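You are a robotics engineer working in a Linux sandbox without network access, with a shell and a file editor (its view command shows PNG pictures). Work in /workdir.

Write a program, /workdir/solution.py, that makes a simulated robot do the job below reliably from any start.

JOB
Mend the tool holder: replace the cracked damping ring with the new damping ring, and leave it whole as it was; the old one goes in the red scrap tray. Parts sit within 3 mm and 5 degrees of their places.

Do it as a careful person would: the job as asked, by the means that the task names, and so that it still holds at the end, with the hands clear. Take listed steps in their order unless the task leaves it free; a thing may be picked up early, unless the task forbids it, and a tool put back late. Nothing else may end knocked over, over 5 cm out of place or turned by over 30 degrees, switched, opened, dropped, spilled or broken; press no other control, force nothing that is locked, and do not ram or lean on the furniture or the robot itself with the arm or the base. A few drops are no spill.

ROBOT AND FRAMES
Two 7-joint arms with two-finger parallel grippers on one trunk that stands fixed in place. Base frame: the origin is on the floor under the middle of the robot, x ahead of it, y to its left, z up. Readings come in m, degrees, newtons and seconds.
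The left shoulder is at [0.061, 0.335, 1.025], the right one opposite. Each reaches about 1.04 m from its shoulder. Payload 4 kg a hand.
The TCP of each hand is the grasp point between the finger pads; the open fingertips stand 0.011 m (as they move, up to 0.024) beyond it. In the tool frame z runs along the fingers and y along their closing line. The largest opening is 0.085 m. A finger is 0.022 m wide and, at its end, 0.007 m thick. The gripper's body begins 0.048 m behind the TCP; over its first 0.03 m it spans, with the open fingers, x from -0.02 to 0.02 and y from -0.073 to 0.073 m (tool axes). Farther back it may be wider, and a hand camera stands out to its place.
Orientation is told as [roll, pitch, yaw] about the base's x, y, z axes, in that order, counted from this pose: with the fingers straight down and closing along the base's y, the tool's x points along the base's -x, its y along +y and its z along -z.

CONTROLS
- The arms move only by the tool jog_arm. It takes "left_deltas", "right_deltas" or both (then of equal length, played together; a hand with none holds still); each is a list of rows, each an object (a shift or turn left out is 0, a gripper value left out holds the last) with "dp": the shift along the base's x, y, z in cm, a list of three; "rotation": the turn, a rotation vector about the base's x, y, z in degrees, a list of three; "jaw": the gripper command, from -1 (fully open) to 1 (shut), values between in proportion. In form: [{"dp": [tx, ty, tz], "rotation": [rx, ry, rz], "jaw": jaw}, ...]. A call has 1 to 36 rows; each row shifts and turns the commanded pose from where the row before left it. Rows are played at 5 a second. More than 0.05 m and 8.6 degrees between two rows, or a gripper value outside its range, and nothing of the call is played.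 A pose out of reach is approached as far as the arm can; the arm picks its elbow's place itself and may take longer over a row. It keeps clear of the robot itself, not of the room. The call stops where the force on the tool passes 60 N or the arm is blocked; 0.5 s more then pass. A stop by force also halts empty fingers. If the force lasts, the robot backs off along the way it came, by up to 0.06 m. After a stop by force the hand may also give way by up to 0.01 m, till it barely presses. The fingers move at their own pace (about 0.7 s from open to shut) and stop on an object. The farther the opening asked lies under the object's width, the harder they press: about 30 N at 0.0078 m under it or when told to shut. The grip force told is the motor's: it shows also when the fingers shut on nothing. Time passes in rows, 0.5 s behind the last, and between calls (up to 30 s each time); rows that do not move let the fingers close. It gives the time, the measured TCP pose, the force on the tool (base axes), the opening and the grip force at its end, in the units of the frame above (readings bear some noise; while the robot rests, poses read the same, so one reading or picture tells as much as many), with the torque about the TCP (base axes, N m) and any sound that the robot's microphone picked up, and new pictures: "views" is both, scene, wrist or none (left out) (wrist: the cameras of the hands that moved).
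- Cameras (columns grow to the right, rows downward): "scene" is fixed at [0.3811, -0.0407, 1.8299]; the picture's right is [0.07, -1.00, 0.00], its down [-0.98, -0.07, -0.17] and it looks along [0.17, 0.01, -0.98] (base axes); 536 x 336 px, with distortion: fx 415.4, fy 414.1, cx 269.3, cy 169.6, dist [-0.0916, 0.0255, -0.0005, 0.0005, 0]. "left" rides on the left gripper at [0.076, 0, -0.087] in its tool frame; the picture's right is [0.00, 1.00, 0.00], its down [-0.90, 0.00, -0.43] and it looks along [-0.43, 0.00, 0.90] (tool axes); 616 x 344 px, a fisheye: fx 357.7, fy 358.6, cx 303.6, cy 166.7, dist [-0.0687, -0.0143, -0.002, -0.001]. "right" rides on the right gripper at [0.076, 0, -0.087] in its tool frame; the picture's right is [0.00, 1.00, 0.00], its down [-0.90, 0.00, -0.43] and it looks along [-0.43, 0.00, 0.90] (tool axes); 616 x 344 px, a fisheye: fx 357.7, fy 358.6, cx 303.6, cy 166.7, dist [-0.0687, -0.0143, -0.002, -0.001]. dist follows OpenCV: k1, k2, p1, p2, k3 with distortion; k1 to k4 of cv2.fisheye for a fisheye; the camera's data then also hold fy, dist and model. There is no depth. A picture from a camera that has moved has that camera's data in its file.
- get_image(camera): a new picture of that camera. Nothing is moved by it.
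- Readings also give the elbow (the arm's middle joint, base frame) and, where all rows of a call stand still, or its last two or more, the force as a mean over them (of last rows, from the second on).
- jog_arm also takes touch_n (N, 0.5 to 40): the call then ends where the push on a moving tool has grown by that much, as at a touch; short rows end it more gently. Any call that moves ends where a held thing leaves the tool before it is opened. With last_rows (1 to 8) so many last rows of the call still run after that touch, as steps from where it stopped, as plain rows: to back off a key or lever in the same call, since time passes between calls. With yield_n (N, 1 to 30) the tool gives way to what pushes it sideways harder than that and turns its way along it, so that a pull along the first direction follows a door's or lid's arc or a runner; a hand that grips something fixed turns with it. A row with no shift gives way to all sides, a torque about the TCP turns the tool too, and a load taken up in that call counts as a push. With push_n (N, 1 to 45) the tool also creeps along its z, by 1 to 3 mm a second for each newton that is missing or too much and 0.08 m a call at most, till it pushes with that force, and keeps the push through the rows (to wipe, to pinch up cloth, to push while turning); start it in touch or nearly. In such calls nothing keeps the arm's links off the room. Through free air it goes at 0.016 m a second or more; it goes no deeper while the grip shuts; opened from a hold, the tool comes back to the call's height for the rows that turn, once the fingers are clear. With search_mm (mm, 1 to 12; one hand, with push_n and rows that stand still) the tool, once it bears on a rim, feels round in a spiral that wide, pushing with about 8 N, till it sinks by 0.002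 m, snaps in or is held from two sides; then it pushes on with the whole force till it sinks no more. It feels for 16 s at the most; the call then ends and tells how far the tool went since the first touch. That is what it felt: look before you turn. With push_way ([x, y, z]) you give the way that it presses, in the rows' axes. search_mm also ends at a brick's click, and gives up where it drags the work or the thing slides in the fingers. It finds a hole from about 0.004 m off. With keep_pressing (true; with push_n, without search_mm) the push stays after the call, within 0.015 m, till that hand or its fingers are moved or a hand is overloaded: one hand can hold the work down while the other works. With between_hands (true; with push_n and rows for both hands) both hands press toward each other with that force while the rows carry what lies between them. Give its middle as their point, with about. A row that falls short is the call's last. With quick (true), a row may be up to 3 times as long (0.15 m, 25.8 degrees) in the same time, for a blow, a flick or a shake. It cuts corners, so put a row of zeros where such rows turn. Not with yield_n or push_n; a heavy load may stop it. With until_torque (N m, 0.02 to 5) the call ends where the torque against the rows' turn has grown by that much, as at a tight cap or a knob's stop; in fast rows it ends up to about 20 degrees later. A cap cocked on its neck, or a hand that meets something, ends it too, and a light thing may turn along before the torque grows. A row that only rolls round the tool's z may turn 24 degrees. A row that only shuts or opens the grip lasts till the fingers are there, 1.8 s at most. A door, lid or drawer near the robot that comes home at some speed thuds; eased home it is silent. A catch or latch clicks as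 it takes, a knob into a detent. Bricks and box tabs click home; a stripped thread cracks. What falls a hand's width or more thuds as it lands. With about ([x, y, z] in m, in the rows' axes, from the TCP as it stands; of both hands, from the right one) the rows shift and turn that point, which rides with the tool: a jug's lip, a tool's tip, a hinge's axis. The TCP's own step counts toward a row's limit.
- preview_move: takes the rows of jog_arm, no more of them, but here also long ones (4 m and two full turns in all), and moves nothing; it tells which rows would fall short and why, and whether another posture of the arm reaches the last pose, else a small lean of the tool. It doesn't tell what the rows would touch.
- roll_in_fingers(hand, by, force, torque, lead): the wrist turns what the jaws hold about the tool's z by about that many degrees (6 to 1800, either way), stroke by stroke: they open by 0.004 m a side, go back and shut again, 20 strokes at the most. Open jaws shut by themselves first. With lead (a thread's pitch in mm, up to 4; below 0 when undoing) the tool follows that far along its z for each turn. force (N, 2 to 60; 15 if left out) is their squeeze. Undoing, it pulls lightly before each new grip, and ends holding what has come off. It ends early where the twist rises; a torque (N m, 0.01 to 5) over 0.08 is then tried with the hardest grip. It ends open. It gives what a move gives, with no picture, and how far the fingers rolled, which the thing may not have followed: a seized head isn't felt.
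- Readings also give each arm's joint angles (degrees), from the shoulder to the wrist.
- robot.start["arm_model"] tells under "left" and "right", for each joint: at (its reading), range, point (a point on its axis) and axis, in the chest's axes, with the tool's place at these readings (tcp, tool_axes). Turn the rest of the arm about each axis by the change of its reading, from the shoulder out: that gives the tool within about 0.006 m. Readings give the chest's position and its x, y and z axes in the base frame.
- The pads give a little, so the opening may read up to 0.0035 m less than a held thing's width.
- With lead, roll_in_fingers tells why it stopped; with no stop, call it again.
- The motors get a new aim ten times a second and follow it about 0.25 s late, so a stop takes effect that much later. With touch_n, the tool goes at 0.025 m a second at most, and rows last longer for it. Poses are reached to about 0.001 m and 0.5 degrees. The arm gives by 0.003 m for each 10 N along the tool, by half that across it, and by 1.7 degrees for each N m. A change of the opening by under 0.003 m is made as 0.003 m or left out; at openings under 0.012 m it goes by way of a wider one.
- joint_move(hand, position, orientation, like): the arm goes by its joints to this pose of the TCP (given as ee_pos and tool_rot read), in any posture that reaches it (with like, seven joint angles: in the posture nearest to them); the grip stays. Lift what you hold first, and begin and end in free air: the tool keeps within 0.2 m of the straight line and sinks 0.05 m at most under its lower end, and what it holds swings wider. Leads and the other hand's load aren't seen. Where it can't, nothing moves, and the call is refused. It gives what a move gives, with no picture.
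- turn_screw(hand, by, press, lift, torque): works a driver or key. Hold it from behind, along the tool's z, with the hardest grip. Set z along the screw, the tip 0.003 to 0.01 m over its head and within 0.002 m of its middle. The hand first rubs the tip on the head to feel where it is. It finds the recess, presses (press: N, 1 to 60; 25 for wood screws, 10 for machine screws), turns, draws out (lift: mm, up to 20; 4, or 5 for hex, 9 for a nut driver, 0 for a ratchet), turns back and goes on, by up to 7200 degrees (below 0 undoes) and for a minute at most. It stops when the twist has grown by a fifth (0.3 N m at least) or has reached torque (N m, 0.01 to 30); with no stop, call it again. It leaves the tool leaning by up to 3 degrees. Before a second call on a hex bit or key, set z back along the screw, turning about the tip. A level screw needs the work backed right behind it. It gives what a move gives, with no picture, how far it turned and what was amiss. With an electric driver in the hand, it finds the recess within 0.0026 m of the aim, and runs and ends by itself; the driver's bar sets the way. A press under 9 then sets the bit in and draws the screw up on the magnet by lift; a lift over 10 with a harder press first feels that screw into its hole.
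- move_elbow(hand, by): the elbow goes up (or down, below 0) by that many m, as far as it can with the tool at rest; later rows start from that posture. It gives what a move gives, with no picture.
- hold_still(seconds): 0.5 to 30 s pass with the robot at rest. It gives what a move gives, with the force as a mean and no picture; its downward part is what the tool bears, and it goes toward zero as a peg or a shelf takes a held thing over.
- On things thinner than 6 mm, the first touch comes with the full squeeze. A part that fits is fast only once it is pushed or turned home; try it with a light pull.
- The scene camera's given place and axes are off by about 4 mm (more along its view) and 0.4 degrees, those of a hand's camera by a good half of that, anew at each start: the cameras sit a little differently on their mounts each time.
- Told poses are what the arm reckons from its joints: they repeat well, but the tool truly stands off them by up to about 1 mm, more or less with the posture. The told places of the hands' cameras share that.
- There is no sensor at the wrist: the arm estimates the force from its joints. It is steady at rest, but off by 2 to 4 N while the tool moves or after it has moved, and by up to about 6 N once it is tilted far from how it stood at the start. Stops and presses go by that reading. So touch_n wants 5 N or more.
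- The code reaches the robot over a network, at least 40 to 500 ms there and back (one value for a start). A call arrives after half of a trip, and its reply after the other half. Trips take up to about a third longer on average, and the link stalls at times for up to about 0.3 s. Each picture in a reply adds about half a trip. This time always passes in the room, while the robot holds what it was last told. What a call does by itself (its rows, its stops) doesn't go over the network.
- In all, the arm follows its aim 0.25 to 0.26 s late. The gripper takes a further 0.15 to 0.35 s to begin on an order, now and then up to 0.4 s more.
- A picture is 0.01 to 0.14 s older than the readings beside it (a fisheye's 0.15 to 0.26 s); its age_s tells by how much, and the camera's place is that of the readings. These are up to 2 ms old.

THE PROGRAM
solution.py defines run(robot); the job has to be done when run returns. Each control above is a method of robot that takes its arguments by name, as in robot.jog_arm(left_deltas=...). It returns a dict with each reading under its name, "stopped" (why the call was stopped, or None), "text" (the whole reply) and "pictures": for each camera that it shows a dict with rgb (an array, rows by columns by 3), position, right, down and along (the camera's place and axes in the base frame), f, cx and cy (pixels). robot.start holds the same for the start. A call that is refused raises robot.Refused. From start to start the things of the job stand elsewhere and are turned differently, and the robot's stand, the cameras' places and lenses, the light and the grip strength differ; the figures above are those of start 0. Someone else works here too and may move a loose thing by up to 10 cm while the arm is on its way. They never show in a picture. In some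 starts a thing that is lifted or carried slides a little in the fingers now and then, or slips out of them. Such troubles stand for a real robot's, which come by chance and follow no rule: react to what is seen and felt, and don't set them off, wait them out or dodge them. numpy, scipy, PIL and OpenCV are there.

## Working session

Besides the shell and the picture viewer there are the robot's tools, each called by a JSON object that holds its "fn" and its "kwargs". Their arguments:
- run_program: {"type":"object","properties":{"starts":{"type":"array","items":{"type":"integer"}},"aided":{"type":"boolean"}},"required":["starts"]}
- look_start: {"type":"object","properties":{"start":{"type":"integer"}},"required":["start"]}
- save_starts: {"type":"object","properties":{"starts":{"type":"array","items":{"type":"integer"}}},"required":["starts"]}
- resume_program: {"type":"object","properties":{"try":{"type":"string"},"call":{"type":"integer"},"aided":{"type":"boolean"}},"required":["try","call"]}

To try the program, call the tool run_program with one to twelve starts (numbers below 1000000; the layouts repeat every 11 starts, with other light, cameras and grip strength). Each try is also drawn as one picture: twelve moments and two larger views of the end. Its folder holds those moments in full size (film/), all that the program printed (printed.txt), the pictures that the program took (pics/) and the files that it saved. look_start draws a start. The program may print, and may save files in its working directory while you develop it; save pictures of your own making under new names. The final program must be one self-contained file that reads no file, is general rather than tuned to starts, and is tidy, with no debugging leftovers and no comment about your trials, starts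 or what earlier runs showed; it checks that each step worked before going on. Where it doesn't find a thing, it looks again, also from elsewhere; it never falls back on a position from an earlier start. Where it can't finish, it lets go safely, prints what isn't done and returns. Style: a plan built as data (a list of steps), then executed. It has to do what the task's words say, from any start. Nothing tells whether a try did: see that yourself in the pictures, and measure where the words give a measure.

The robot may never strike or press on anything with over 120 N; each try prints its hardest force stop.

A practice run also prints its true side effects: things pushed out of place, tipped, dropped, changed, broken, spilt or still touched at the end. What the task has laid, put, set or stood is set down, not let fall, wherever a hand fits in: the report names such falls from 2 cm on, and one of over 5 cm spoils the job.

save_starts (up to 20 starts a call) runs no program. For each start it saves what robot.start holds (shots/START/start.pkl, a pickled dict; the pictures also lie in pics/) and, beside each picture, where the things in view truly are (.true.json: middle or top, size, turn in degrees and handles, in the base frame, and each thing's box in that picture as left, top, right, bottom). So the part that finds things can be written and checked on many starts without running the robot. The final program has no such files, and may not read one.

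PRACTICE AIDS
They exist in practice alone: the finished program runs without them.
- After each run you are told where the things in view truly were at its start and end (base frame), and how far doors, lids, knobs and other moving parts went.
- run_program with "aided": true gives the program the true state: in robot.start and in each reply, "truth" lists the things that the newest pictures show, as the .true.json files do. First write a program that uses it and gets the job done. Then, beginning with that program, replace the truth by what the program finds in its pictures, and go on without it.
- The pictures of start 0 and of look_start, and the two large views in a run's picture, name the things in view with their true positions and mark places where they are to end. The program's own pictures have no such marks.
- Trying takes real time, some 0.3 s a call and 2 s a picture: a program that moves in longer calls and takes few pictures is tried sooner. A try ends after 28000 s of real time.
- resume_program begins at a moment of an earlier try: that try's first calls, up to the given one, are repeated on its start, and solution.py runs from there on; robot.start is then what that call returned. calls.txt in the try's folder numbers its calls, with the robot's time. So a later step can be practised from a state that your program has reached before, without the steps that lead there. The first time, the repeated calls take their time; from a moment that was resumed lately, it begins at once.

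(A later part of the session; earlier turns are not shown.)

```bash
cd /workdir && wc -l dev/main.py && sed -n 1,400p dev/main.py
```

```text
1103 dev/main.py
"""Mend the tool holder: swap its cracked damping ring for the new one.

Cap and sleeve come off and are parked on the mat, the cracked ring goes into the
scrap tray, then new ring, sleeve and cap go back on and the cap is pressed home.
Every part is looked for before it is taken and again after it is let go, so one
that has been moved or has slipped is found and taken anew.
"""
from collections import namedtuple
from itertools import product

import cv2
import numpy as np
from scipy.spatial.transform import Rotation

MM = 0.001
UP = np.array([0.0, 0.0, 1.0])

# ---------------------------------------------------------------- the things

# A part is a tube. `bores` are its inner radii at top and bottom, `seat` is the height
# of its middle over the bench when fitted, `depth` how far the TCP stays above that
# middle in a grasp and `grip` the opening asked. `lines` are the circles that show on
# it: (radius in mm, height over the middle in mm, kind, weight).
Part = namedtuple("Part", "name radius half bores seat depth grip tint lines")
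Pose = namedtuple("Pose", "centre axis")
Patch = namedtuple("Patch", "centre sides angle area")
Reach = namedtuple("Reach", "point yaw lean")

# Tints of the log colour ratios: hue and its leeway in degrees, least and greatest strength.
ORANGE, BROWN, RED, GREEN = (52, 16, 0.45, 3), (31, 16, 0.15, 0.6), (13, 16, 0.6, 3), (150, 35, 0.11, 1)

RING_LINES = ((23.9, 6, "edge", 1), (23.9, -6, "edge", 1), (15.2, 6, "edge", 1), (15.2, -6, "edge", 1),
              (20, 6, "face", 1), (20, -6, "face", 1), (24, 0, "face", 1))
CAP_LINES = ((19.6, 10, "edge", 1.3), (20.9, -10, "edge", 1.3), (7.6, 8.6, "edge", 1), (7.5, 4.4, "hole", 1),
             (14.3, -10, "edge", 1.5), (20.2, 4.4, "groove", 2),
             (14, 10, "face", 1), (17.5, -10, "face", 1), (20.9, -2, "face", 1))
SLEEVE_LINES = ((25.8, 17.5, "edge", 0.7), (25.8, -17.5, "edge", 0.7), (15.2, 17.5, "hole", 1.5),
                (15.2, -17.5, "hole", 1.5), (25.8, 14.6, "band", 2.5),
                (21, 17.5, "face", 1), (21, -17.5, "face", 1), (25.8, 0, "face", 1))

CAP = Part("dust cap", 0.021, 0.010, (0.008, 0.0143), 0.114, 0.016, 0.034, None, CAP_LINES)
SLEEVE = Part("locking sleeve", 0.026, 0.0175, (0.0155, 0.0155), 0.0855, 0.0175, 0.044, None, SLEEVE_LINES)
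OLD_RING = Part("cracked ring", 0.024, 0.0065, (0.0155, 0.0155), 0.0615, 0.013, 0.037, BROWN, RING_LINES)
NEW_RING = Part("new ring", 0.024, 0.0065, (0.0155, 0.0155), 0.0615, 0.0165, 0.042, ORANGE, RING_LINES)

NOSE = 0.118                                       # the spindle's top, over the bench
HOLDER = ((0.060, 0.012), (0.037, 0.022), (0.028, 0.055), (0.015, NOSE))   # (radius, height)
PLATE_SIDE = 0.09
TRAY_SIDES, TRAY_RIM, TRAY_FLOOR = np.array([0.11, 0.13]), 0.022, 0.004

PLAN = [
    ("find the holder and the tray", "survey"),
    ("measure the spindle", "measure_spindle"),
    ("take off the dust cap", "park", CAP),
    ("take off the locking sleeve", "park", SLEEVE),
    ("put the cracked ring in the scrap tray", "scrap", OLD_RING),
    ("fit the new ring", "fit", NEW_RING),
    ("fit the locking sleeve", "fit", SLEEVE),
    ("fit the dust cap", "fit", CAP),
    ("press the dust cap home", "press_home", CAP),
    ("see that the cracked ring is still in the tray", "scrap", OLD_RING),
]

TRIES = 16
FINGER_TIP = 0.0235     # beyond the TCP, with the fingers partly shut
UPPER_ARM, FOREARM, WRIST = 0.42, 0.314, 0.3095      # the last from wrist to TCP
ARM_SPAN = (0.28, 0.725)
CELL = 0.0025
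GRID = np.stack(np.meshgrid(np.arange(0.0, 1.2, CELL), np.arange(-1.0, 1.0, CELL), indexing="ij"), -1)


class Mishap(Exception):
    """A move went wrong; looking again and retrying may mend it."""


class Unfinished(Exception):
    """A step can't be done."""


# ---------------------------------------------------------------- geometry

def unit(v):
    return v / np.maximum(np.linalg.norm(v, axis=-1, keepdims=True), 1e-9)


def wrap(degrees):
    return (degrees + 180) % 360 - 180


def bearing(v):
    return np.degrees(np.arctan2(v[1], v[0]))


def tilt(axis):
    return np.degrees(np.arccos(np.clip(axis[2], -1, 1)))


def apart(a, b):
    """Distance between two points, seen from above."""
    return np.linalg.norm(np.asarray(a)[..., :2] - np.asarray(b)[..., :2], axis=-1)


def tool_axes(yaw, lean, roll=0.0):
    """The tool's x, y, z as columns. A positive lean lifts the hand's camera."""
    return Rotation.from_euler("xyz", [roll, lean, yaw], degrees=True).as_matrix() * [-1, 1, -1]


def at_height(goal, height):
    return goal._replace(point=np.array([*goal.point[:2], height]))


def stand_height(part, axis):
    """How high a part's middle is over what it rests on."""
    return part.half * abs(axis[2]) + part.radius * np.hypot(axis[0], axis[1])


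def cell(points):
    index = np.round((np.asarray(points)[..., :2] - GRID[0, 0]) / CELL).astype(int)
    return tuple(np.moveaxis(np.clip(index, 0, np.array(GRID.shape[:2]) - 1), -1, 0))


def disc(radius):
    return cv2.getStructuringElement(cv2.MORPH_ELLIPSE, (2 * round(radius / CELL) + 1,) * 2)


def beyond_rim(patch, points):
    """How far points lie outside a tray's rim; below 0 inside it."""
    cos, sin = np.cos(patch.angle), np.sin(patch.angle)
    local = (np.asarray(points)[..., :2] - patch.centre) @ np.array([[cos, -sin], [sin, cos]])
    return np.max(abs(local) - TRAY_SIDES / 2, axis=-1)


def hand_points(opening):
    """Points that fill the gripper and its camera, in the tool frame."""
    pad = opening / 2 / MM
    boxes = [((-11, 11), (pad, pad + 8), (-10, 21), 6), ((-13, 13), (pad, pad + 24), (-45, -12), 12),
             ((-22, 22), (0, 75), (-78, -46), 15), ((-52, 52), (0, 52), (-320, -82), 26),
             ((45, 92), (0, 16), (-104, -71), 12)]
    points = np.vstack([list(product(*(np.linspace(a, b, int(np.ceil((b - a) / step)) + 1) for a, b in sides)))
                        for *sides, step in boxes])
    return np.vstack([points, points * [1, -1, 1]]) * MM


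# ---------------------------------------------------------------- seeing

def sample(image, pixels):
    return cv2.remap(image, pixels[..., 0], pixels[..., 1], cv2.INTER_LINEAR, borderMode=cv2.BORDER_REPLICATE)


class Picture:
    """A camera picture as brightness and colour relative to the greys in it."""

    def __init__(self, shot, shift=0.0):
        self.eye = np.float32(np.array(shot["position"]) + shift)
        u, _, v = np.linalg.svd(np.array([shot["right"], shot["down"], shot["along"]], float))
        self.axes = np.float32(u @ v)
        self.focal, self.middle = np.float32([shot["f"], shot["fy"]]), np.float32([shot["cx"], shot["cy"]])
        self.dist, self.fisheye = np.float32(shot["dist"]), shot["model"] == "fisheye"
        logs = np.log(cv2.GaussianBlur(shot["rgb"].astype(np.float32), (0, 0), 0.6) + 12)
        colourful = np.ptp(logs, axis=2)
        logs -= np.median(logs[colourful <= max(0.3, np.percentile(colourful, 5))], axis=0)
        self.layers = np.dstack([logs.mean(2), logs[..., 0] - logs[..., 1], logs[..., 1] - logs[..., 2]])
        self.open_view = np.pad(np.ones(np.array(logs.shape[:2]) - 6, np.uint8), 3)
        self.cache = {}

    def project(self, points):
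        x, y, z = np.tensordot(self.axes, np.float32(points) - self.eye, (1, -1))
        if self.fisheye:
            r = np.hypot(x, y) + 1e-9
            angle = np.arctan2(r, z)
            gain = angle * np.polyval(np.float32([*self.dist[::-1], 1]), np.minimum(angle * angle, 1.5)) / r
            x, y = x * gain, y * gain
        else:
            k1, k2, p1, p2, k3 = self.dist
            x, y = x / z, y / z
            r2 = x * x + y * y
            gain = np.polyval(np.float32([k3, k2, k1, 1]), r2)
            x, y = x * gain + 2 * p1 * x * y + p2 * (r2 + 2 * x * x), y * gain + p1 * (r2 + 2 * y * y) + 2 * p2 * x * y
        return np.stack([x, y], -1) * self.focal + self.middle

    def shows(self, pixels):
        return sample(self.open_view, pixels) > 0

    def hide(self, corners):
        """Rules out the pixels that a convex body covers."""
        cv2.fillConvexPoly(self.open_view, cv2.convexHull(self.project(corners).astype(np.int32)), 0)

    def tinted(self, tint):
        """From 0 to 1, how well each pixel has that tint (None is grey)."""
        colour = cv2.GaussianBlur(self.layers[..., 1:], (0, 0), 0.8)
        strength = np.linalg.norm(colour, axis=2) + 1e-6
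        if tint is None:
            return np.clip((0.22 - strength) / 0.1, 0, 1)
        hue, leeway, least, most = tint
        off = abs(wrap(np.degrees(np.arctan2(colour[..., 1], colour[..., 0])) - hue))
        return np.clip((leeway - off) / 7, 0, 1) * np.clip(3 * np.minimum(strength / least, most / strength) - 2, 0, 1)

    def blurred(self, tint, sigma):
        """Brightness, two colour ratios and the tint, blurred."""
        key = (tint, max(round(sigma, 1), 0.3))
        if key not in self.cache:
            self.cache[key] = cv2.GaussianBlur(np.dstack([self.layers, self.tinted(tint)]), (0, 0), key[1])
        return self.cache[key]

    def flat(self, image, height):
        """An image of this camera, or its upper rows, laid onto GRID at that height; and the cells it covers."""
        pixels = self.project(np.dstack([GRID, np.full(GRID.shape[:2], height)]))
        steep = apart(GRID, self.eye) < 1.6 * (self.eye[2] - height)
        return sample(image, pixels), self.shows(pixels) & steep & (pixels[..., 1] < len(image))

    def patches(self, tint, height, bridge=2 * MM):
        tinted, covered = self.flat(self.tinted(tint), height)
        return find_patches(covered & (tinted > 0.5), bridge)


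def find_patches(mask, bridge):
    """The rectangles round a GRID mask's blobs, short side first, the largest blob first."""
    mask = cv2.morphologyEx(mask.astype(np.uint8), cv2.MORPH_OPEN, np.ones((2, 2), np.uint8), anchor=(0, 0))
    mask = cv2.morphologyEx(mask, cv2.MORPH_CLOSE, disc(bridge))
    patches = []
    for contour in cv2.findContours(mask, cv2.RETR_EXTERNAL, cv2.CHAIN_APPROX_SIMPLE)[0]:
        points = GRID[contour[:, 0, 1], contour[:, 0, 0]].astype(np.float32)
        centre, sides, angle = cv2.minAreaRect(points)
        angle += 90 * (sides[0] > sides[1])
        patches.append(Patch(np.array(centre), np.sort(sides), np.radians(angle), cv2.contourArea(cv2.convexHull(points))))
    return sorted(patches, key=lambda patch: -patch.area)


def outline(part, eye, centres, axes, count):
    """For many poses at once, yields each line's kind, points, the way across it and the visible length per point."""
    high = np.sum((eye - centres) * axes, 1, keepdims=True)
    out = eye - centres - high * axes
    far = np.linalg.norm(out, axis=1, keepdims=True) + 1e-9
    towards = out / far
    aside = np.cross(axes, towards)
    angles = (np.arange(count, dtype=np.float32) + 0.5) * 2 * np.pi / count
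    cos, sin = np.cos(angles), np.sin(angles)
    radial = cos[:, None] * towards[:, None] + sin[:, None] * aside[:, None]
    normal = np.cross(cos[:, None] * aside[:, None] - sin[:, None] * towards[:, None], unit(eye - centres)[:, None])
    face, bore = np.sign(high) * part.half, np.where(high > 0, *np.float32(part.bores))
    face_on = np.clip(3 * (abs(high) - part.half) / far, 0, 1)
    for radius, height, kind, weight in part.lines:
        radius, height = radius * MM, height * MM
        depth = abs(height - face)
        if radius > part.radius - 2 * MM:
            seen = far * cos > radius
        else:
            k = (face - height) / (high - height + 1e-9)
            seen = face_on * (depth < 0.025) * (np.hypot(radius * cos * (1 - k) + k * far, radius * sin * (1 - k)) < bore)
        seen = np.maximum(seen, face_on * (depth < 2 * MM))
        points = (centres + height * axes)[:, None] + radius * radial
        yield kind, points, normal * np.sign(high - height)[..., None], seen * (weight * 2 * np.pi * radius / count)
    graze, steps = np.minimum(part.radius / far, 1), count // 8
    heights = ((np.arange(steps, dtype=np.float32) + 0.5) * 2 / steps - 1) * part.half
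    for side in (-1, 1):
        normal = graze * towards + side * np.sqrt(1 - graze ** 2) * aside
        points = (centres + part.radius * normal)[:, None] + heights[:, None] * axes[:, None]
        shortening = np.linalg.norm(np.cross(axes[:, None], unit(eye - points)), axis=2, keepdims=True)
        yield "edge", points, normal[:, None] * shortening, (far > part.radius) * np.full(steps, 2 * part.half / steps)


class Matcher:
    """Finds the pose in which a part's lines lie best on one or more pictures."""

    CHANCE = {"edge": 0.6, "hole": 0.8, "band": 0.5, "groove": 0.1}
    PALENESS = {"band": np.float32([1.6, 1.2, 1.2, 0]), "groove": np.float32([-4, 0, 0, 0])}

    def __init__(self, part, pictures, nose=None, oddness=None, squash=None):
        self.part, self.pictures, self.nose, self.oddness, self.squash = part, pictures, nose, oddness, squash

    def behind_spindle(self, eye, points):
        ray, offset = eye - points, points - self.nose.astype(np.float32)
        nearest = -np.sum(offset[..., :2] * ray[..., :2], -1) / (np.sum(ray[..., :2] ** 2, -1) + 1e-9)
        along = np.clip(np.minimum(nearest, -offset[..., 2] / ray[..., 2]), 0, 1)
        return (offset[..., 2] < 0) & (apart(offset, -along[..., None] * ray) < 0.0135)

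    def evidence(self, picture, centres, axes, scale):
        """How well one picture shows each pose, from contrasts over about `scale` metres."""
        part, eye = self.part, picture.eye
        pixel = float(np.linalg.norm(centres.mean(0) - eye) / picture.focal[0])
        count, scale = (24 if scale > 1.5 * MM else 64), max(float(scale), 0.9 * pixel)
        image = picture.blurred(part.tint, 0.6 * scale / pixel)
        threaded = self.nose is not None and apart(centres, self.nose)[:, None] < 0.01
        edges, tinted, faces = np.zeros((3, len(centres)))
        for kind, points, across, length in outline(part, eye, centres, axes, count):
            if not length.any():
                continue
            if self.squash is not None:
                points = centres[:, None] + (points - centres[:, None]) @ self.squash
            size, pixels = np.linalg.norm(across, axis=2), picture.project(points)
            length = length * size * picture.shows(pixels) / (2 * np.pi * part.radius)
            if self.nose is not None:
                length = length * ~self.behind_spindle(eye, points)
            if kind == "face":
                tinted += np.sum(length * sample(image, pixels)[..., 3], 1)
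                faces += np.sum(length, 1)
                continue
            width = scale + MM * (kind == "band")
            step = picture.project(points + across * (width / (size[..., None] + 1e-9))) - pixels
            outer, inner = sample(image, pixels + step), sample(image, pixels - step)
            if kind == "edge":
                contrast = np.linalg.norm((outer - inner)[..., :4 if part.tint else 3], axis=2)
            elif kind == "hole":
                contrast = (outer - inner)[..., 0]
                contrast = np.where(threaded, abs(contrast), contrast)
            else:
                middle, paleness = sample(image, pixels), self.PALENESS[kind]
                contrast = np.minimum((middle - outer) @ paleness, (middle - inner) @ paleness)
            edges += np.sum(length * (np.log1p(np.maximum(contrast, 0) / 0.1) - self.CHANCE[kind]), 1)
        share = np.minimum(tinted / (0.75 * faces + 1e-9), 1)
        return np.minimum(edges, edges * share) + (tinted if part.tint else 0) - (faces - tinted)

    def scores(self, centres, axes, scale):
        centres, axes = np.float32(centres), np.float32(axes)
        scores = np.mean([self.evidence(picture, centres, axes, scale) for picture in self.pictures], axis=0)
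        return scores - (self.oddness(self.part, centres, axes) if self.oddness else 0)

    def refine(self, pose, spread, sway, rounds=13):
        """Score and best pose within about `spread` metres (x, y, z) and `sway` degrees of a guess."""
        random = np.random.default_rng(0)
        first = unit(np.cross(pose.axis, [0.3, 0.7, 0.1]))
        sways = np.radians(sway) * np.array([first, np.cross(pose.axis, first)])
        mean, cover = np.zeros(5), np.eye(5)
        for turn in range(rounds):
            steps = random.multivariate_normal(mean, cover, 120 if turn else 500)
            scale = max(0.4 * MM, min(2 * MM, 0.6 * np.max(spread)) * 0.75 ** turn)
            scores = self.scores(pose.centre + steps[:, :3] * spread, unit(pose.axis + steps[:, 3:] @ sways), scale)
            best = steps[np.argsort(-scores)[:20]] - mean
            mean, cover = mean + best.mean(0), 0.25 * cover + 0.75 * best.T @ best / len(best)
        pose = Pose(pose.centre + mean[:3] * spread, unit(pose.axis + mean[3:] @ sways))
        return self.scores(pose.centre[None], pose.axis[None], 0.4 * MM)[0], pose

    def search(self, centres, axes, keep=8):
        """(score, pose) pairs refined from the most promising of many guesses, the best first."""
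        scores = np.concatenate([self.scores(centres[i:i + 1000], axes[i:i + 1000], 2.5 * MM)
                                 for i in range(0, len(centres), 1000)])
        found = []
        for _ in range(keep):
            best = np.argmax(scores)
            found.append(self.refine(Pose(centres[best], axes[best]), 3.5 * MM, 9))
            scores[(np.linalg.norm(centres - centres[best], axis=1) < 0.012) & (axes @ axes[best] > 0.85)] = -np.inf
        return sorted(found, key=lambda match: -match[0])


# ---------------------------------------------------------------- moving

class Hand:
    """One arm. Its poses are a TCP point, a yaw and a lean about the level closing line."""

    def __init__(self, robot, side):
        self.robot, self.side, self.reply = robot, side, robot.start
        self.sign = 1 if side == "left" else -1
        self.shoulder = np.array([0.061, 0.335 * self.sign, 1.025])
        self.camera_error, self.last_sound = np.zeros(3), ""

    def reading(self, name):
        return self.reply[f"{self.side}_{name}"]

    @property
    def point(self):
        return np.array(self.reading("ee_pos"))

    @property
    def yaw(self):
        return self.reading("tool_rot")[2]

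    @property
    def pose(self):
        return Reach(self.point, self.yaw, self.reading("tool_rot")[1])

    @property
    def axes(self):
        return tool_axes(*self.reading("tool_rot")[::-1])

    @property
    def grips_something(self):
        return self.reading("gripper_force") > 0.5 and self.reading("gripper_width") > 0.012

    def easy_yaw(self, point):
        """The yaw that leaves the last joint in the middle of its range."""
        return bearing(np.asarray(point) - self.shoulder) + 180

    def unwound(self, point, yaw):
        return self.easy_yaw(point) + wrap(yaw - self.easy_yaw(point))

    def play(self, rows, **options):
        """Plays rows and tells why they were stopped, or ''."""
        for first in range(0, len(rows), 36):
            self.reply = self.robot.jog_arm(**{f"{self.side}_deltas": rows[first:first + 36]}, **options)
            self.last_sound = self.reply.get("heard") or self.last_sound
            if "out of reach" in self.reply["text"]:
                raise Mishap("a pose is out of reach")
            if self.reply["stopped"]:
                return self.reply["stopped"]
        return ""

    def rows(self, goals, pace, turn=8):
        """Rows that lead from the present pose through some goals, in steps of `pace` metres and `turn` degrees."""
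        roll, lean, yaw = self.reading("tool_rot")
        point, begin, rows = self.point, np.array([roll, lean, self.unwound(self.point, yaw)]), []
```

```bash
cd /workdir && sed -n 400,760p dev/main.py
```

```text
        point, begin, rows = self.point, np.array([roll, lean, self.unwound(self.point, yaw)]), []
        for goal in goals:
            end = np.array([0, goal.lean, self.unwound(goal.point, goal.yaw)])
            count = int(np.ceil(max(np.linalg.norm(goal.point - point) / pace, np.sum(abs(end - begin)) / turn, 1)))
            turns = Rotation.from_euler("xyz", np.linspace(begin, end, count + 1), degrees=True)
            rows += [{"dp": (100 * (goal.point - point) / count).tolist(), "rotation": step.tolist()}
                     for step in (turns[1:] * turns[:-1].inv()).as_rotvec(degrees=True)]
            point, begin = goal.point, end
        return rows

    def can_follow(self, goals):
        rows = self.rows(goals, 0.08, 20)[:36]
        return "every row is in reach" in self.robot.preview_move(**{f"{self.side}_deltas": rows})["text"]

    def drawn_in(self, pose, by):
        return pose._replace(point=pose.point + by * unit((self.shoulder - pose.point) * (1 - UP)))

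    def move(self, goal, pace=0.03):
        """Goes to a pose through free air and corrects what it misses by; the slower, the more exactly."""
        for _ in range(3):
            stop = self.play(self.rows([goal], pace) + [{}])
            if stop or np.linalg.norm(self.point - goal.point) < 0.12 * pace:
                return stop
        return ""

    def move_vertically(self, height, pace, **options):
        count = int(np.ceil(abs(height - self.point[2]) / pace)) or 1
        return self.play([{"dp": [0, 0, 100 * (height - self.point[2]) / count]}] * count, **options)

    def set_opening(self, opening):
        self.play([{"jaw": float(np.clip(1 - 2 * opening / 0.085, -1, 1))}])

    def push_down(self, force, **options):
        return self.play([{}] * 10, push_n=force, **options)

    def look(self):
        self.play([{}] * 2, views="wrist")
        picture = Picture(self.reply["pictures"][self.side], self.axes @ self.camera_error)
        pad = self.reading("gripper_width") / 2
        finger = [(x, y, z) for x in (-0.012, 0.012) for y, z in ((pad, 0.018), (pad + 0.01, 0.018), (pad, -0.05), (0.075, -0.04))]
        for side in (-1, 1) * (not self.grips_something):
            picture.hide(self.point + np.array(finger) * [1, side, 1] @ self.axes.T)
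        return picture

    def reaches(self, goal):
        """Whether a pose is within the arm's span and the ranges of its wrist, with the elbow up."""
        pointing = tool_axes(goal.yaw, goal.lean)[:, 2]
        arm = goal.point - WRIST * pointing - self.shoulder
        span = np.linalg.norm(arm)
        if not ARM_SPAN[0] < span < ARM_SPAN[1] or abs(wrap(goal.yaw - self.easy_yaw(goal.point))) > 136:
            return False
        droop = np.arccos((span ** 2 + FOREARM ** 2 - UPPER_ARM ** 2) / (2 * span * FOREARM))
        forearm = np.cos(droop) * unit(arm) - np.sin(droop) * unit(UP - arm * arm[2] / span ** 2)
        return np.degrees(np.arccos(forearm @ pointing)) < 112

    def stand_aside(self, x=0.30, y=0.55):
        """Goes up beside the work, elbow up and last joint in the middle of its range."""
        point = [x, y * self.sign, 1.22]
        yaw = self.easy_yaw(point)
        posture = [-self.sign * wrap(yaw - 180), 20, 0, 75, 0, 85, 0]
        try:
            self.reply = self.robot.joint_move(hand=self.side, position=point, like=posture,
                                               orientation=[0, 0, float(wrap(yaw))])
        except self.robot.Refused:
            self.move(Reach(np.array(point), yaw, 0))


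# ---------------------------------------------------------------- the job

class Job:
    SURE = {CAP: 1.0, SLEEVE: 0.8, OLD_RING: 1.5, NEW_RING: 1.5}    # least score of a true match

    def __init__(self, robot):
        self.robot = robot
        self.hands = [Hand(robot, side) for side in ("left", "right")]
        self.hand = self.hands[0]
        self.bench = self.spindle = self.tray = self.first_scene = None
        self.seen, self.clutter = np.zeros((2, *GRID.shape[:2]), bool)
        self.work_yaw = self.pressed_height = None
        self.poses = {}         # where each part was last seen
        self.held = None        # the part in the fingers
        self.in_hand = None     # its pose in the tool frame
        self.doubtful = set()   # parts that may have tumbled since
        self.failed = []        # poses of the hand that came to nothing

    # -- what lies where

    def on_spindle(self, height):
        return np.array([*self.spindle, self.bench + height])

    def threaded(self, pose):
        return apart(pose.centre, self.spindle) < 0.02 and pose.centre[2] > self.bench + 0.05

    def seated(self, part, pose):
        return (apart(pose.centre, self.spindle) < 2.5 * MM and tilt(pose.axis) < 6
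                and pose.centre[2] < self.bench + part.seat + (4 if part is CAP else 2) * MM)

    def floor(self, points):
        return self.bench + TRAY_FLOOR * (beyond_rim(self.tray, points) < 0)

    def heights(self, without):
        """How high things stand on each cell of GRID."""
        rim = beyond_rim(self.tray, GRID)
        heights = np.where(rim < 0, np.where(rim > -4 * MM, TRAY_RIM, TRAY_FLOOR), 0.04 * self.clutter)
        columns = [(self.spindle, radius, top) for radius, top in HOLDER]
        for part, pose in self.poses.items():
            if part is not without:
                radius = part.radius + part.half * np.hypot(*pose.axis[:2]) / 2
                columns.append((pose.centre, radius, pose.centre[2] + stand_height(part, pose.axis) - self.bench))
        for centre, radius, top in columns:
            heights = np.maximum(heights, top * (apart(GRID, centre) < radius))
        return (heights + self.bench).astype(np.float32)

    def scene(self):
        return Picture(self.robot.get_image(camera="scene")["pictures"]["scene"])

    def overviews(self):
        yield self.scene()
        yield self.scene()
        for hand, y in product(self.hands, (0.4, 0.2, 0.0)):
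            hand.stand_aside(0.45, y)
            yield hand.look()
            hand.stand_aside()

    def read_bench(self, picture):
        """Finds tray and holder in an overview; the tray's apparent size gives the bench's height."""
        guess = picture.eye[2] - (0.4 if picture.fisheye else 0.9)
        for patch in picture.patches(RED, guess):
            size = np.sqrt(patch.area / TRAY_SIDES.prod())
            if not (0.7 < size < 1.4 and np.allclose(patch.sides / size, TRAY_SIDES, rtol=0.1)):
                continue
            self.bench = picture.eye[2] - (picture.eye[2] - guess) / size - TRAY_RIM
            plates = [plate for plate in picture.patches(GREEN, self.bench + 0.008, bridge=0.02)
                      if np.allclose(plate.sides, PLATE_SIDE, rtol=0.2)]
            if plates and self.note_tray(picture):
                self.spindle = min(plates, key=lambda plate: apart(plate.centre, self.tray.centre)).centre
                return True
        return False

    def note_tray(self, picture):
        for patch in picture.patches(RED, self.bench + 0.8 * TRAY_RIM):
            if np.allclose(patch.sides, TRAY_SIDES, atol=0.012):
                self.tray = patch
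                return True
        return False

    def note_new_ring(self, picture):
        """Keeps track of the new ring while it lies on the bench."""
        rings = [patch for patch in picture.patches(ORANGE, self.bench + 2 * NEW_RING.half)
                 if patch.sides[0] > 0.038 and patch.sides[1] < 0.062 and apart(patch.centre, self.spindle) < 0.24]
        if rings:
            centre = min(rings, key=lambda ring: apart(ring.centre, self.spindle)).centre
            self.poses[NEW_RING] = Pose(np.array([*centre, self.bench + NEW_RING.half]), UP)

    def map_clutter(self, picture):
        """Marks what isn't bare mat, holder, tray or new ring, on the cells that no picture has shown yet."""
        image = picture.layers[:len(picture.layers) // 2] if picture.fisheye else picture.layers
        flat, fresh = picture.flat(image, self.bench)
        levels = np.clip(128 + 100 * flat, 0, 255).astype(np.uint8)
        odd = np.any(cv2.GaussianBlur(cv2.absdiff(levels, cv2.medianBlur(levels, 91)), (0, 0), 2) > [19, 9, 9], axis=2)
        odd &= apart(GRID, self.spindle) > 0.08
        if NEW_RING in self.poses:
            odd &= apart(GRID, self.poses[NEW_RING].centre) > 0.042
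        for height in np.linspace(0, NOSE, 12):
            sight = GRID + (picture.eye[:2] - GRID) * height / (picture.eye[2] - self.bench)
            fresh &= apart(sight, self.spindle) > 0.04
            if height < TRAY_RIM:
                odd &= beyond_rim(self.tray, sight) > 0.02
        odd = cv2.morphologyEx((odd & fresh).astype(np.uint8), cv2.MORPH_OPEN, disc(5 * MM))
        self.clutter |= ~self.seen & (cv2.morphologyEx(odd, cv2.MORPH_CLOSE, disc(0.025)) > 0)
        self.seen |= fresh

    def guesses(self, part, around, reach, step, lifts):
        """Poses to search, on the spindle and on the bench round a point, with axes `step` degrees apart."""
        axes = []
        for angle in range(0, 91 if part.tint else 181, step):
            count = max(1, round(360 / step * np.sin(np.radians(angle))))
            axes += [Rotation.from_euler("yz", [angle, 360 * i / count], degrees=True).apply(UP) for i in range(count)]
        spots = around[:2] + np.array(list(product(np.arange(-reach, reach, 4 * MM), repeat=2)))
        spots = spots[apart(spots, around) < reach]
        off = apart(spots, self.spindle)
        under = np.max([self.floor(spots)] + [self.bench + top * (off < radius) for radius, top in HOLDER], axis=0)
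        hung = [self.on_spindle(height) for height in np.arange(part.seat, NOSE + 0.025, 3 * MM)]
        centres = [np.vstack([np.c_[spots, under + lift + stand_height(part, axis)] for lift in lifts] + hung) for axis in axes]
        return np.vstack(centres), np.repeat(axes, len(centres[0]), axis=0)

    def oddness(self, part, centres, axes):
        """A penalty for poses in which a part wouldn't rest by itself, or would lie in another thing."""
        hovering = centres[:, 2] - self.floor(centres) - stand_height(part, axes.T)
        askew = apart(axes, UP) / 0.2
        lying = abs(hovering) / 0.012 + np.minimum(askew, abs(axes[:, 2]) / 0.2)
        threaded = apart(centres, self.spindle) / 0.008 + askew
        odd = np.minimum(np.minimum(lying, threaded), 1)
        for other, pose in self.poses.items():
            if other is not part:
                odd += 2 * (np.linalg.norm(centres - pose.centre, axis=1) < 0.012)
        return 0.3 * self.SURE[part] * odd + 100 * np.maximum(-hovering - 3 * MM, 0)

    def matcher(self, part, *pictures):
        return Matcher(part, pictures, self.on_spindle(NOSE), self.oddness)

    def accept(self, matcher, score, pose):
        """A match sharpened by what the part must be resting on, or None if it is too weak."""
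        part = matcher.part
        on_end = abs(pose.axis[2])          # a part on its side shows fewer lines
        if score < self.SURE[part] * (1.4 if self.clutter[cell(pose.centre)] else 0.55 + 0.45 * on_end):
            return None
        if part.tint and pose.axis[2] < 0:
            pose = Pose(pose.centre, -pose.axis)
        if self.threaded(pose):
            if apart(pose.centre, self.spindle) < 5 * MM and (tilt(pose.axis) < 5 or pose.centre[2] < self.bench + 0.092):
                return matcher.refine(Pose(np.array([*self.spindle, pose.centre[2]]), UP), UP * 3 * MM, 0)[1]
            return pose
        rest = self.floor(pose.centre) + part.half
        if on_end > np.cos(np.radians(7)) and pose.centre[2] < rest + 3 * MM:
            level = Pose(np.array([*pose.centre[:2], rest]), UP * np.sign(pose.axis[2]))
            return matcher.refine(level, (1 - UP) * 2.5 * MM, 0)[1]
        return pose

    def recognise(self, part, picture):
        """A part's pose if the picture shows it about where it was last seen, else None."""
        matcher = self.matcher(part, picture)
        return self.accept(matcher, *matcher.refine(self.poses[part], 3 * MM, 3))

    def inspect(self, part, point):
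        """The pose of a part near a point, however it lies, from two views; or None."""
        first = self.view(point, bearing(self.spindle - point[:2]) if apart(point, self.spindle) > 0.03 else self.work_yaw)
        second = self.view(point, self.hand.yaw - np.copysign(90, wrap(self.hand.yaw - self.work_yaw)))
        matcher = self.matcher(part, first, second)
        return self.accept(matcher, *matcher.search(*self.guesses(part, point, 0.024, 18, (0, 0.008)))[0])

    def look_for(self, part, point, yaw):
        picture = self.view(point, yaw)
        if part in self.poses and part not in self.doubtful:
            pose = self.recognise(part, picture)
            if pose and abs(wrap(4 * tilt(pose.axis))) < 6:       # square to the bench, as it was left
                return pose
        tried = []
        for score, rough in self.matcher(part, picture).search(*self.guesses(part, point, 0.1, 45, (0,))):
            if score > 0.55 * self.SURE[part] and len(tried) < 2 and np.all(apart(tried or [[9, 9]], rough.centre) > 0.02):
                tried.append(rough.centre[:2])
                pose = self.inspect(part, rough.centre)
                if pose:
                    return pose
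        return None

    def changes(self, part):
        """Where the bench differs from its first picture, the likeliest place for that part first."""
        self.withdraw()
        self.hand.stand_aside()
        (before, covered), (now, _) = (picture.flat(picture.blurred(None, 1.2)[..., :3], self.bench + 0.01)
                                       for picture in (self.first_scene, self.scene()))
        others = [pose.centre for other, pose in self.poses.items() if other is not part] + [self.spindle]
        spots = [patch.centre for patch in find_patches(covered & (np.linalg.norm(now - before, axis=2) > 0.2), 8 * MM)
                 if 0.012 < patch.sides[1] < 0.12 and apart(patch.centre, self.spindle) < 0.55
                 and min(apart(patch.centre, other) for other in others) > 0.025]
        last = self.poses[part].centre if part in self.poses else self.spindle
        return sorted(spots, key=lambda spot: apart(spot, last))[:5]

    def places_to_look(self, part):
        """Yields (point, yaw of the hand): its last place, changes on the bench, all round the holder."""
        if part in self.poses:
            yield self.poses[part].centre, self.work_yaw
        for spot in self.changes(part):
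            yield spot, bearing(self.spindle - spot)
        for twist in (0, 120, -120):
            yield self.spindle, self.work_yaw + twist
        yield self.tray.centre, self.work_yaw
        for angle in np.arange(6) * np.pi / 3:
            yield self.spindle + 0.16 * np.array([np.cos(angle), np.sin(angle)]), self.work_yaw

    def locate(self, part):
        for point, yaw in self.places_to_look(part):
            try:
                pose = self.look_for(part, point, yaw)
            except Mishap:
                continue
            if pose:
                self.poses[part] = pose
                self.doubtful.discard(part)
                self.clutter &= apart(GRID, pose.centre) > part.radius
                return pose
        raise Unfinished(f"the {part.name} is nowhere to be seen")

    def locate_tray(self):
        """Looks at the tray from in front of it, where nothing in the hand hides it."""
        for twist in (0, 60, -60):
            yaw = self.work_yaw + twist
            if self.note_tray(self.view(self.tray.centre - 0.035 * tool_axes(yaw, 0)[:2, 0], yaw)):
                return
        self.withdraw()
        self.move_safely(Reach(self.on_spindle(0.2) + [-0.2, 0.3 * self.hand.sign, 0], self.work_yaw, 0))
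        if not self.note_tray(self.scene()):
            raise Mishap("the tray is out of sight")

    # -- ways and grasps

    def clear_height(self):
        """The TCP's height at which fingers and load pass over the holder."""
        below = FINGER_TIP
        if self.held:
            centre, axis = self.load()
            below = max(below, self.hand.point[2] - centre[2] + stand_height(self.held, axis))
        tops = [pose.centre[2] + stand_height(part, pose.axis) for part, pose in self.poses.items()]
        return max([self.bench + NOSE, *tops]) + (0.02 if self.held else 0.01) + below

    def choose(self, options, opening, without=None):
        """Of (cost, Reach, later Reaches) tuples, the cheapest Reach that is in range and clear of other things."""
        heights, points, top = self.heights(without), hand_points(opening), self.clear_height()
        near, wide = cv2.dilate(heights, disc(2 * MM)), cv2.dilate(heights, disc(12 * MM))

        def risk(goal):
            if not (self.hand.reaches(goal) and self.hand.reaches(at_height(goal, max(goal.point[2], top)))):
                return np.inf
            cloud = goal.point + points @ tool_axes(goal.yaw, goal.lean).T
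            hits, grazes = (np.sum(cloud[:, 2] < tops[cell(cloud)]) for tops in (near, wide))
            failures = sum(apart(other.point, goal.point) < 0.015 and abs(wrap(other.yaw - goal.yaw)) < 25
                           and abs(other.lean - goal.lean) < 12 for other in self.failed)
            return 150 * np.sqrt(hits) + 15 * np.sqrt(grazes) + 120 * failures

        lowest, best = np.inf, None
        for cost, *goals in sorted(options, key=lambda option: option[0]):
            for goal in goals:
                cost += risk(goal) if cost < lowest else 0
            if cost < lowest:
                lowest, best = cost, goals[0]
        if best is None:
            raise Mishap("no pose is within reach")
        return best

    def check_stop(self, stop):
        """Raises if a move was stopped for anything but the load sliding in the fingers."""
        hand, part = self.hand, self.held
        blocked = stop and "left the tool" not in stop
        if part and (stop or not hand.grips_something):
            hand.play([{}] * 4)
            load = self.load()
            at_spindle = apart(load.centre, self.spindle) < 0.03
            if not hand.grips_something:
                under = self.bench + NOSE if at_spindle else self.floor(load.centre)
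                self.held, self.poses[part] = None, Pose(np.array([*load.centre[:2], under + part.half]), UP)
                self.doubtful.add(part)
                raise Mishap(f"the {part.name} slipped out")
            if blocked and at_spindle and load.centre[2] < self.bench + NOSE + part.half:
                self.let_go()
                raise Mishap(f"the {part.name} sticks on the spindle")
        if blocked:
            raise Mishap("the hand met something")

    def move_safely(self, goal, pace=0.03):
        for _ in range(4):
            stop = self.hand.move(goal, pace)
            self.check_stop(stop)
            if not stop:
                return

    def rise(self, height=None, pace=0.015):
        for _ in range(4):
            goal = self.clear_height() if height is None else height
            if self.hand.point[2] < goal - 2 * MM:
                self.check_stop(self.hand.move_vertically(goal, pace))
```

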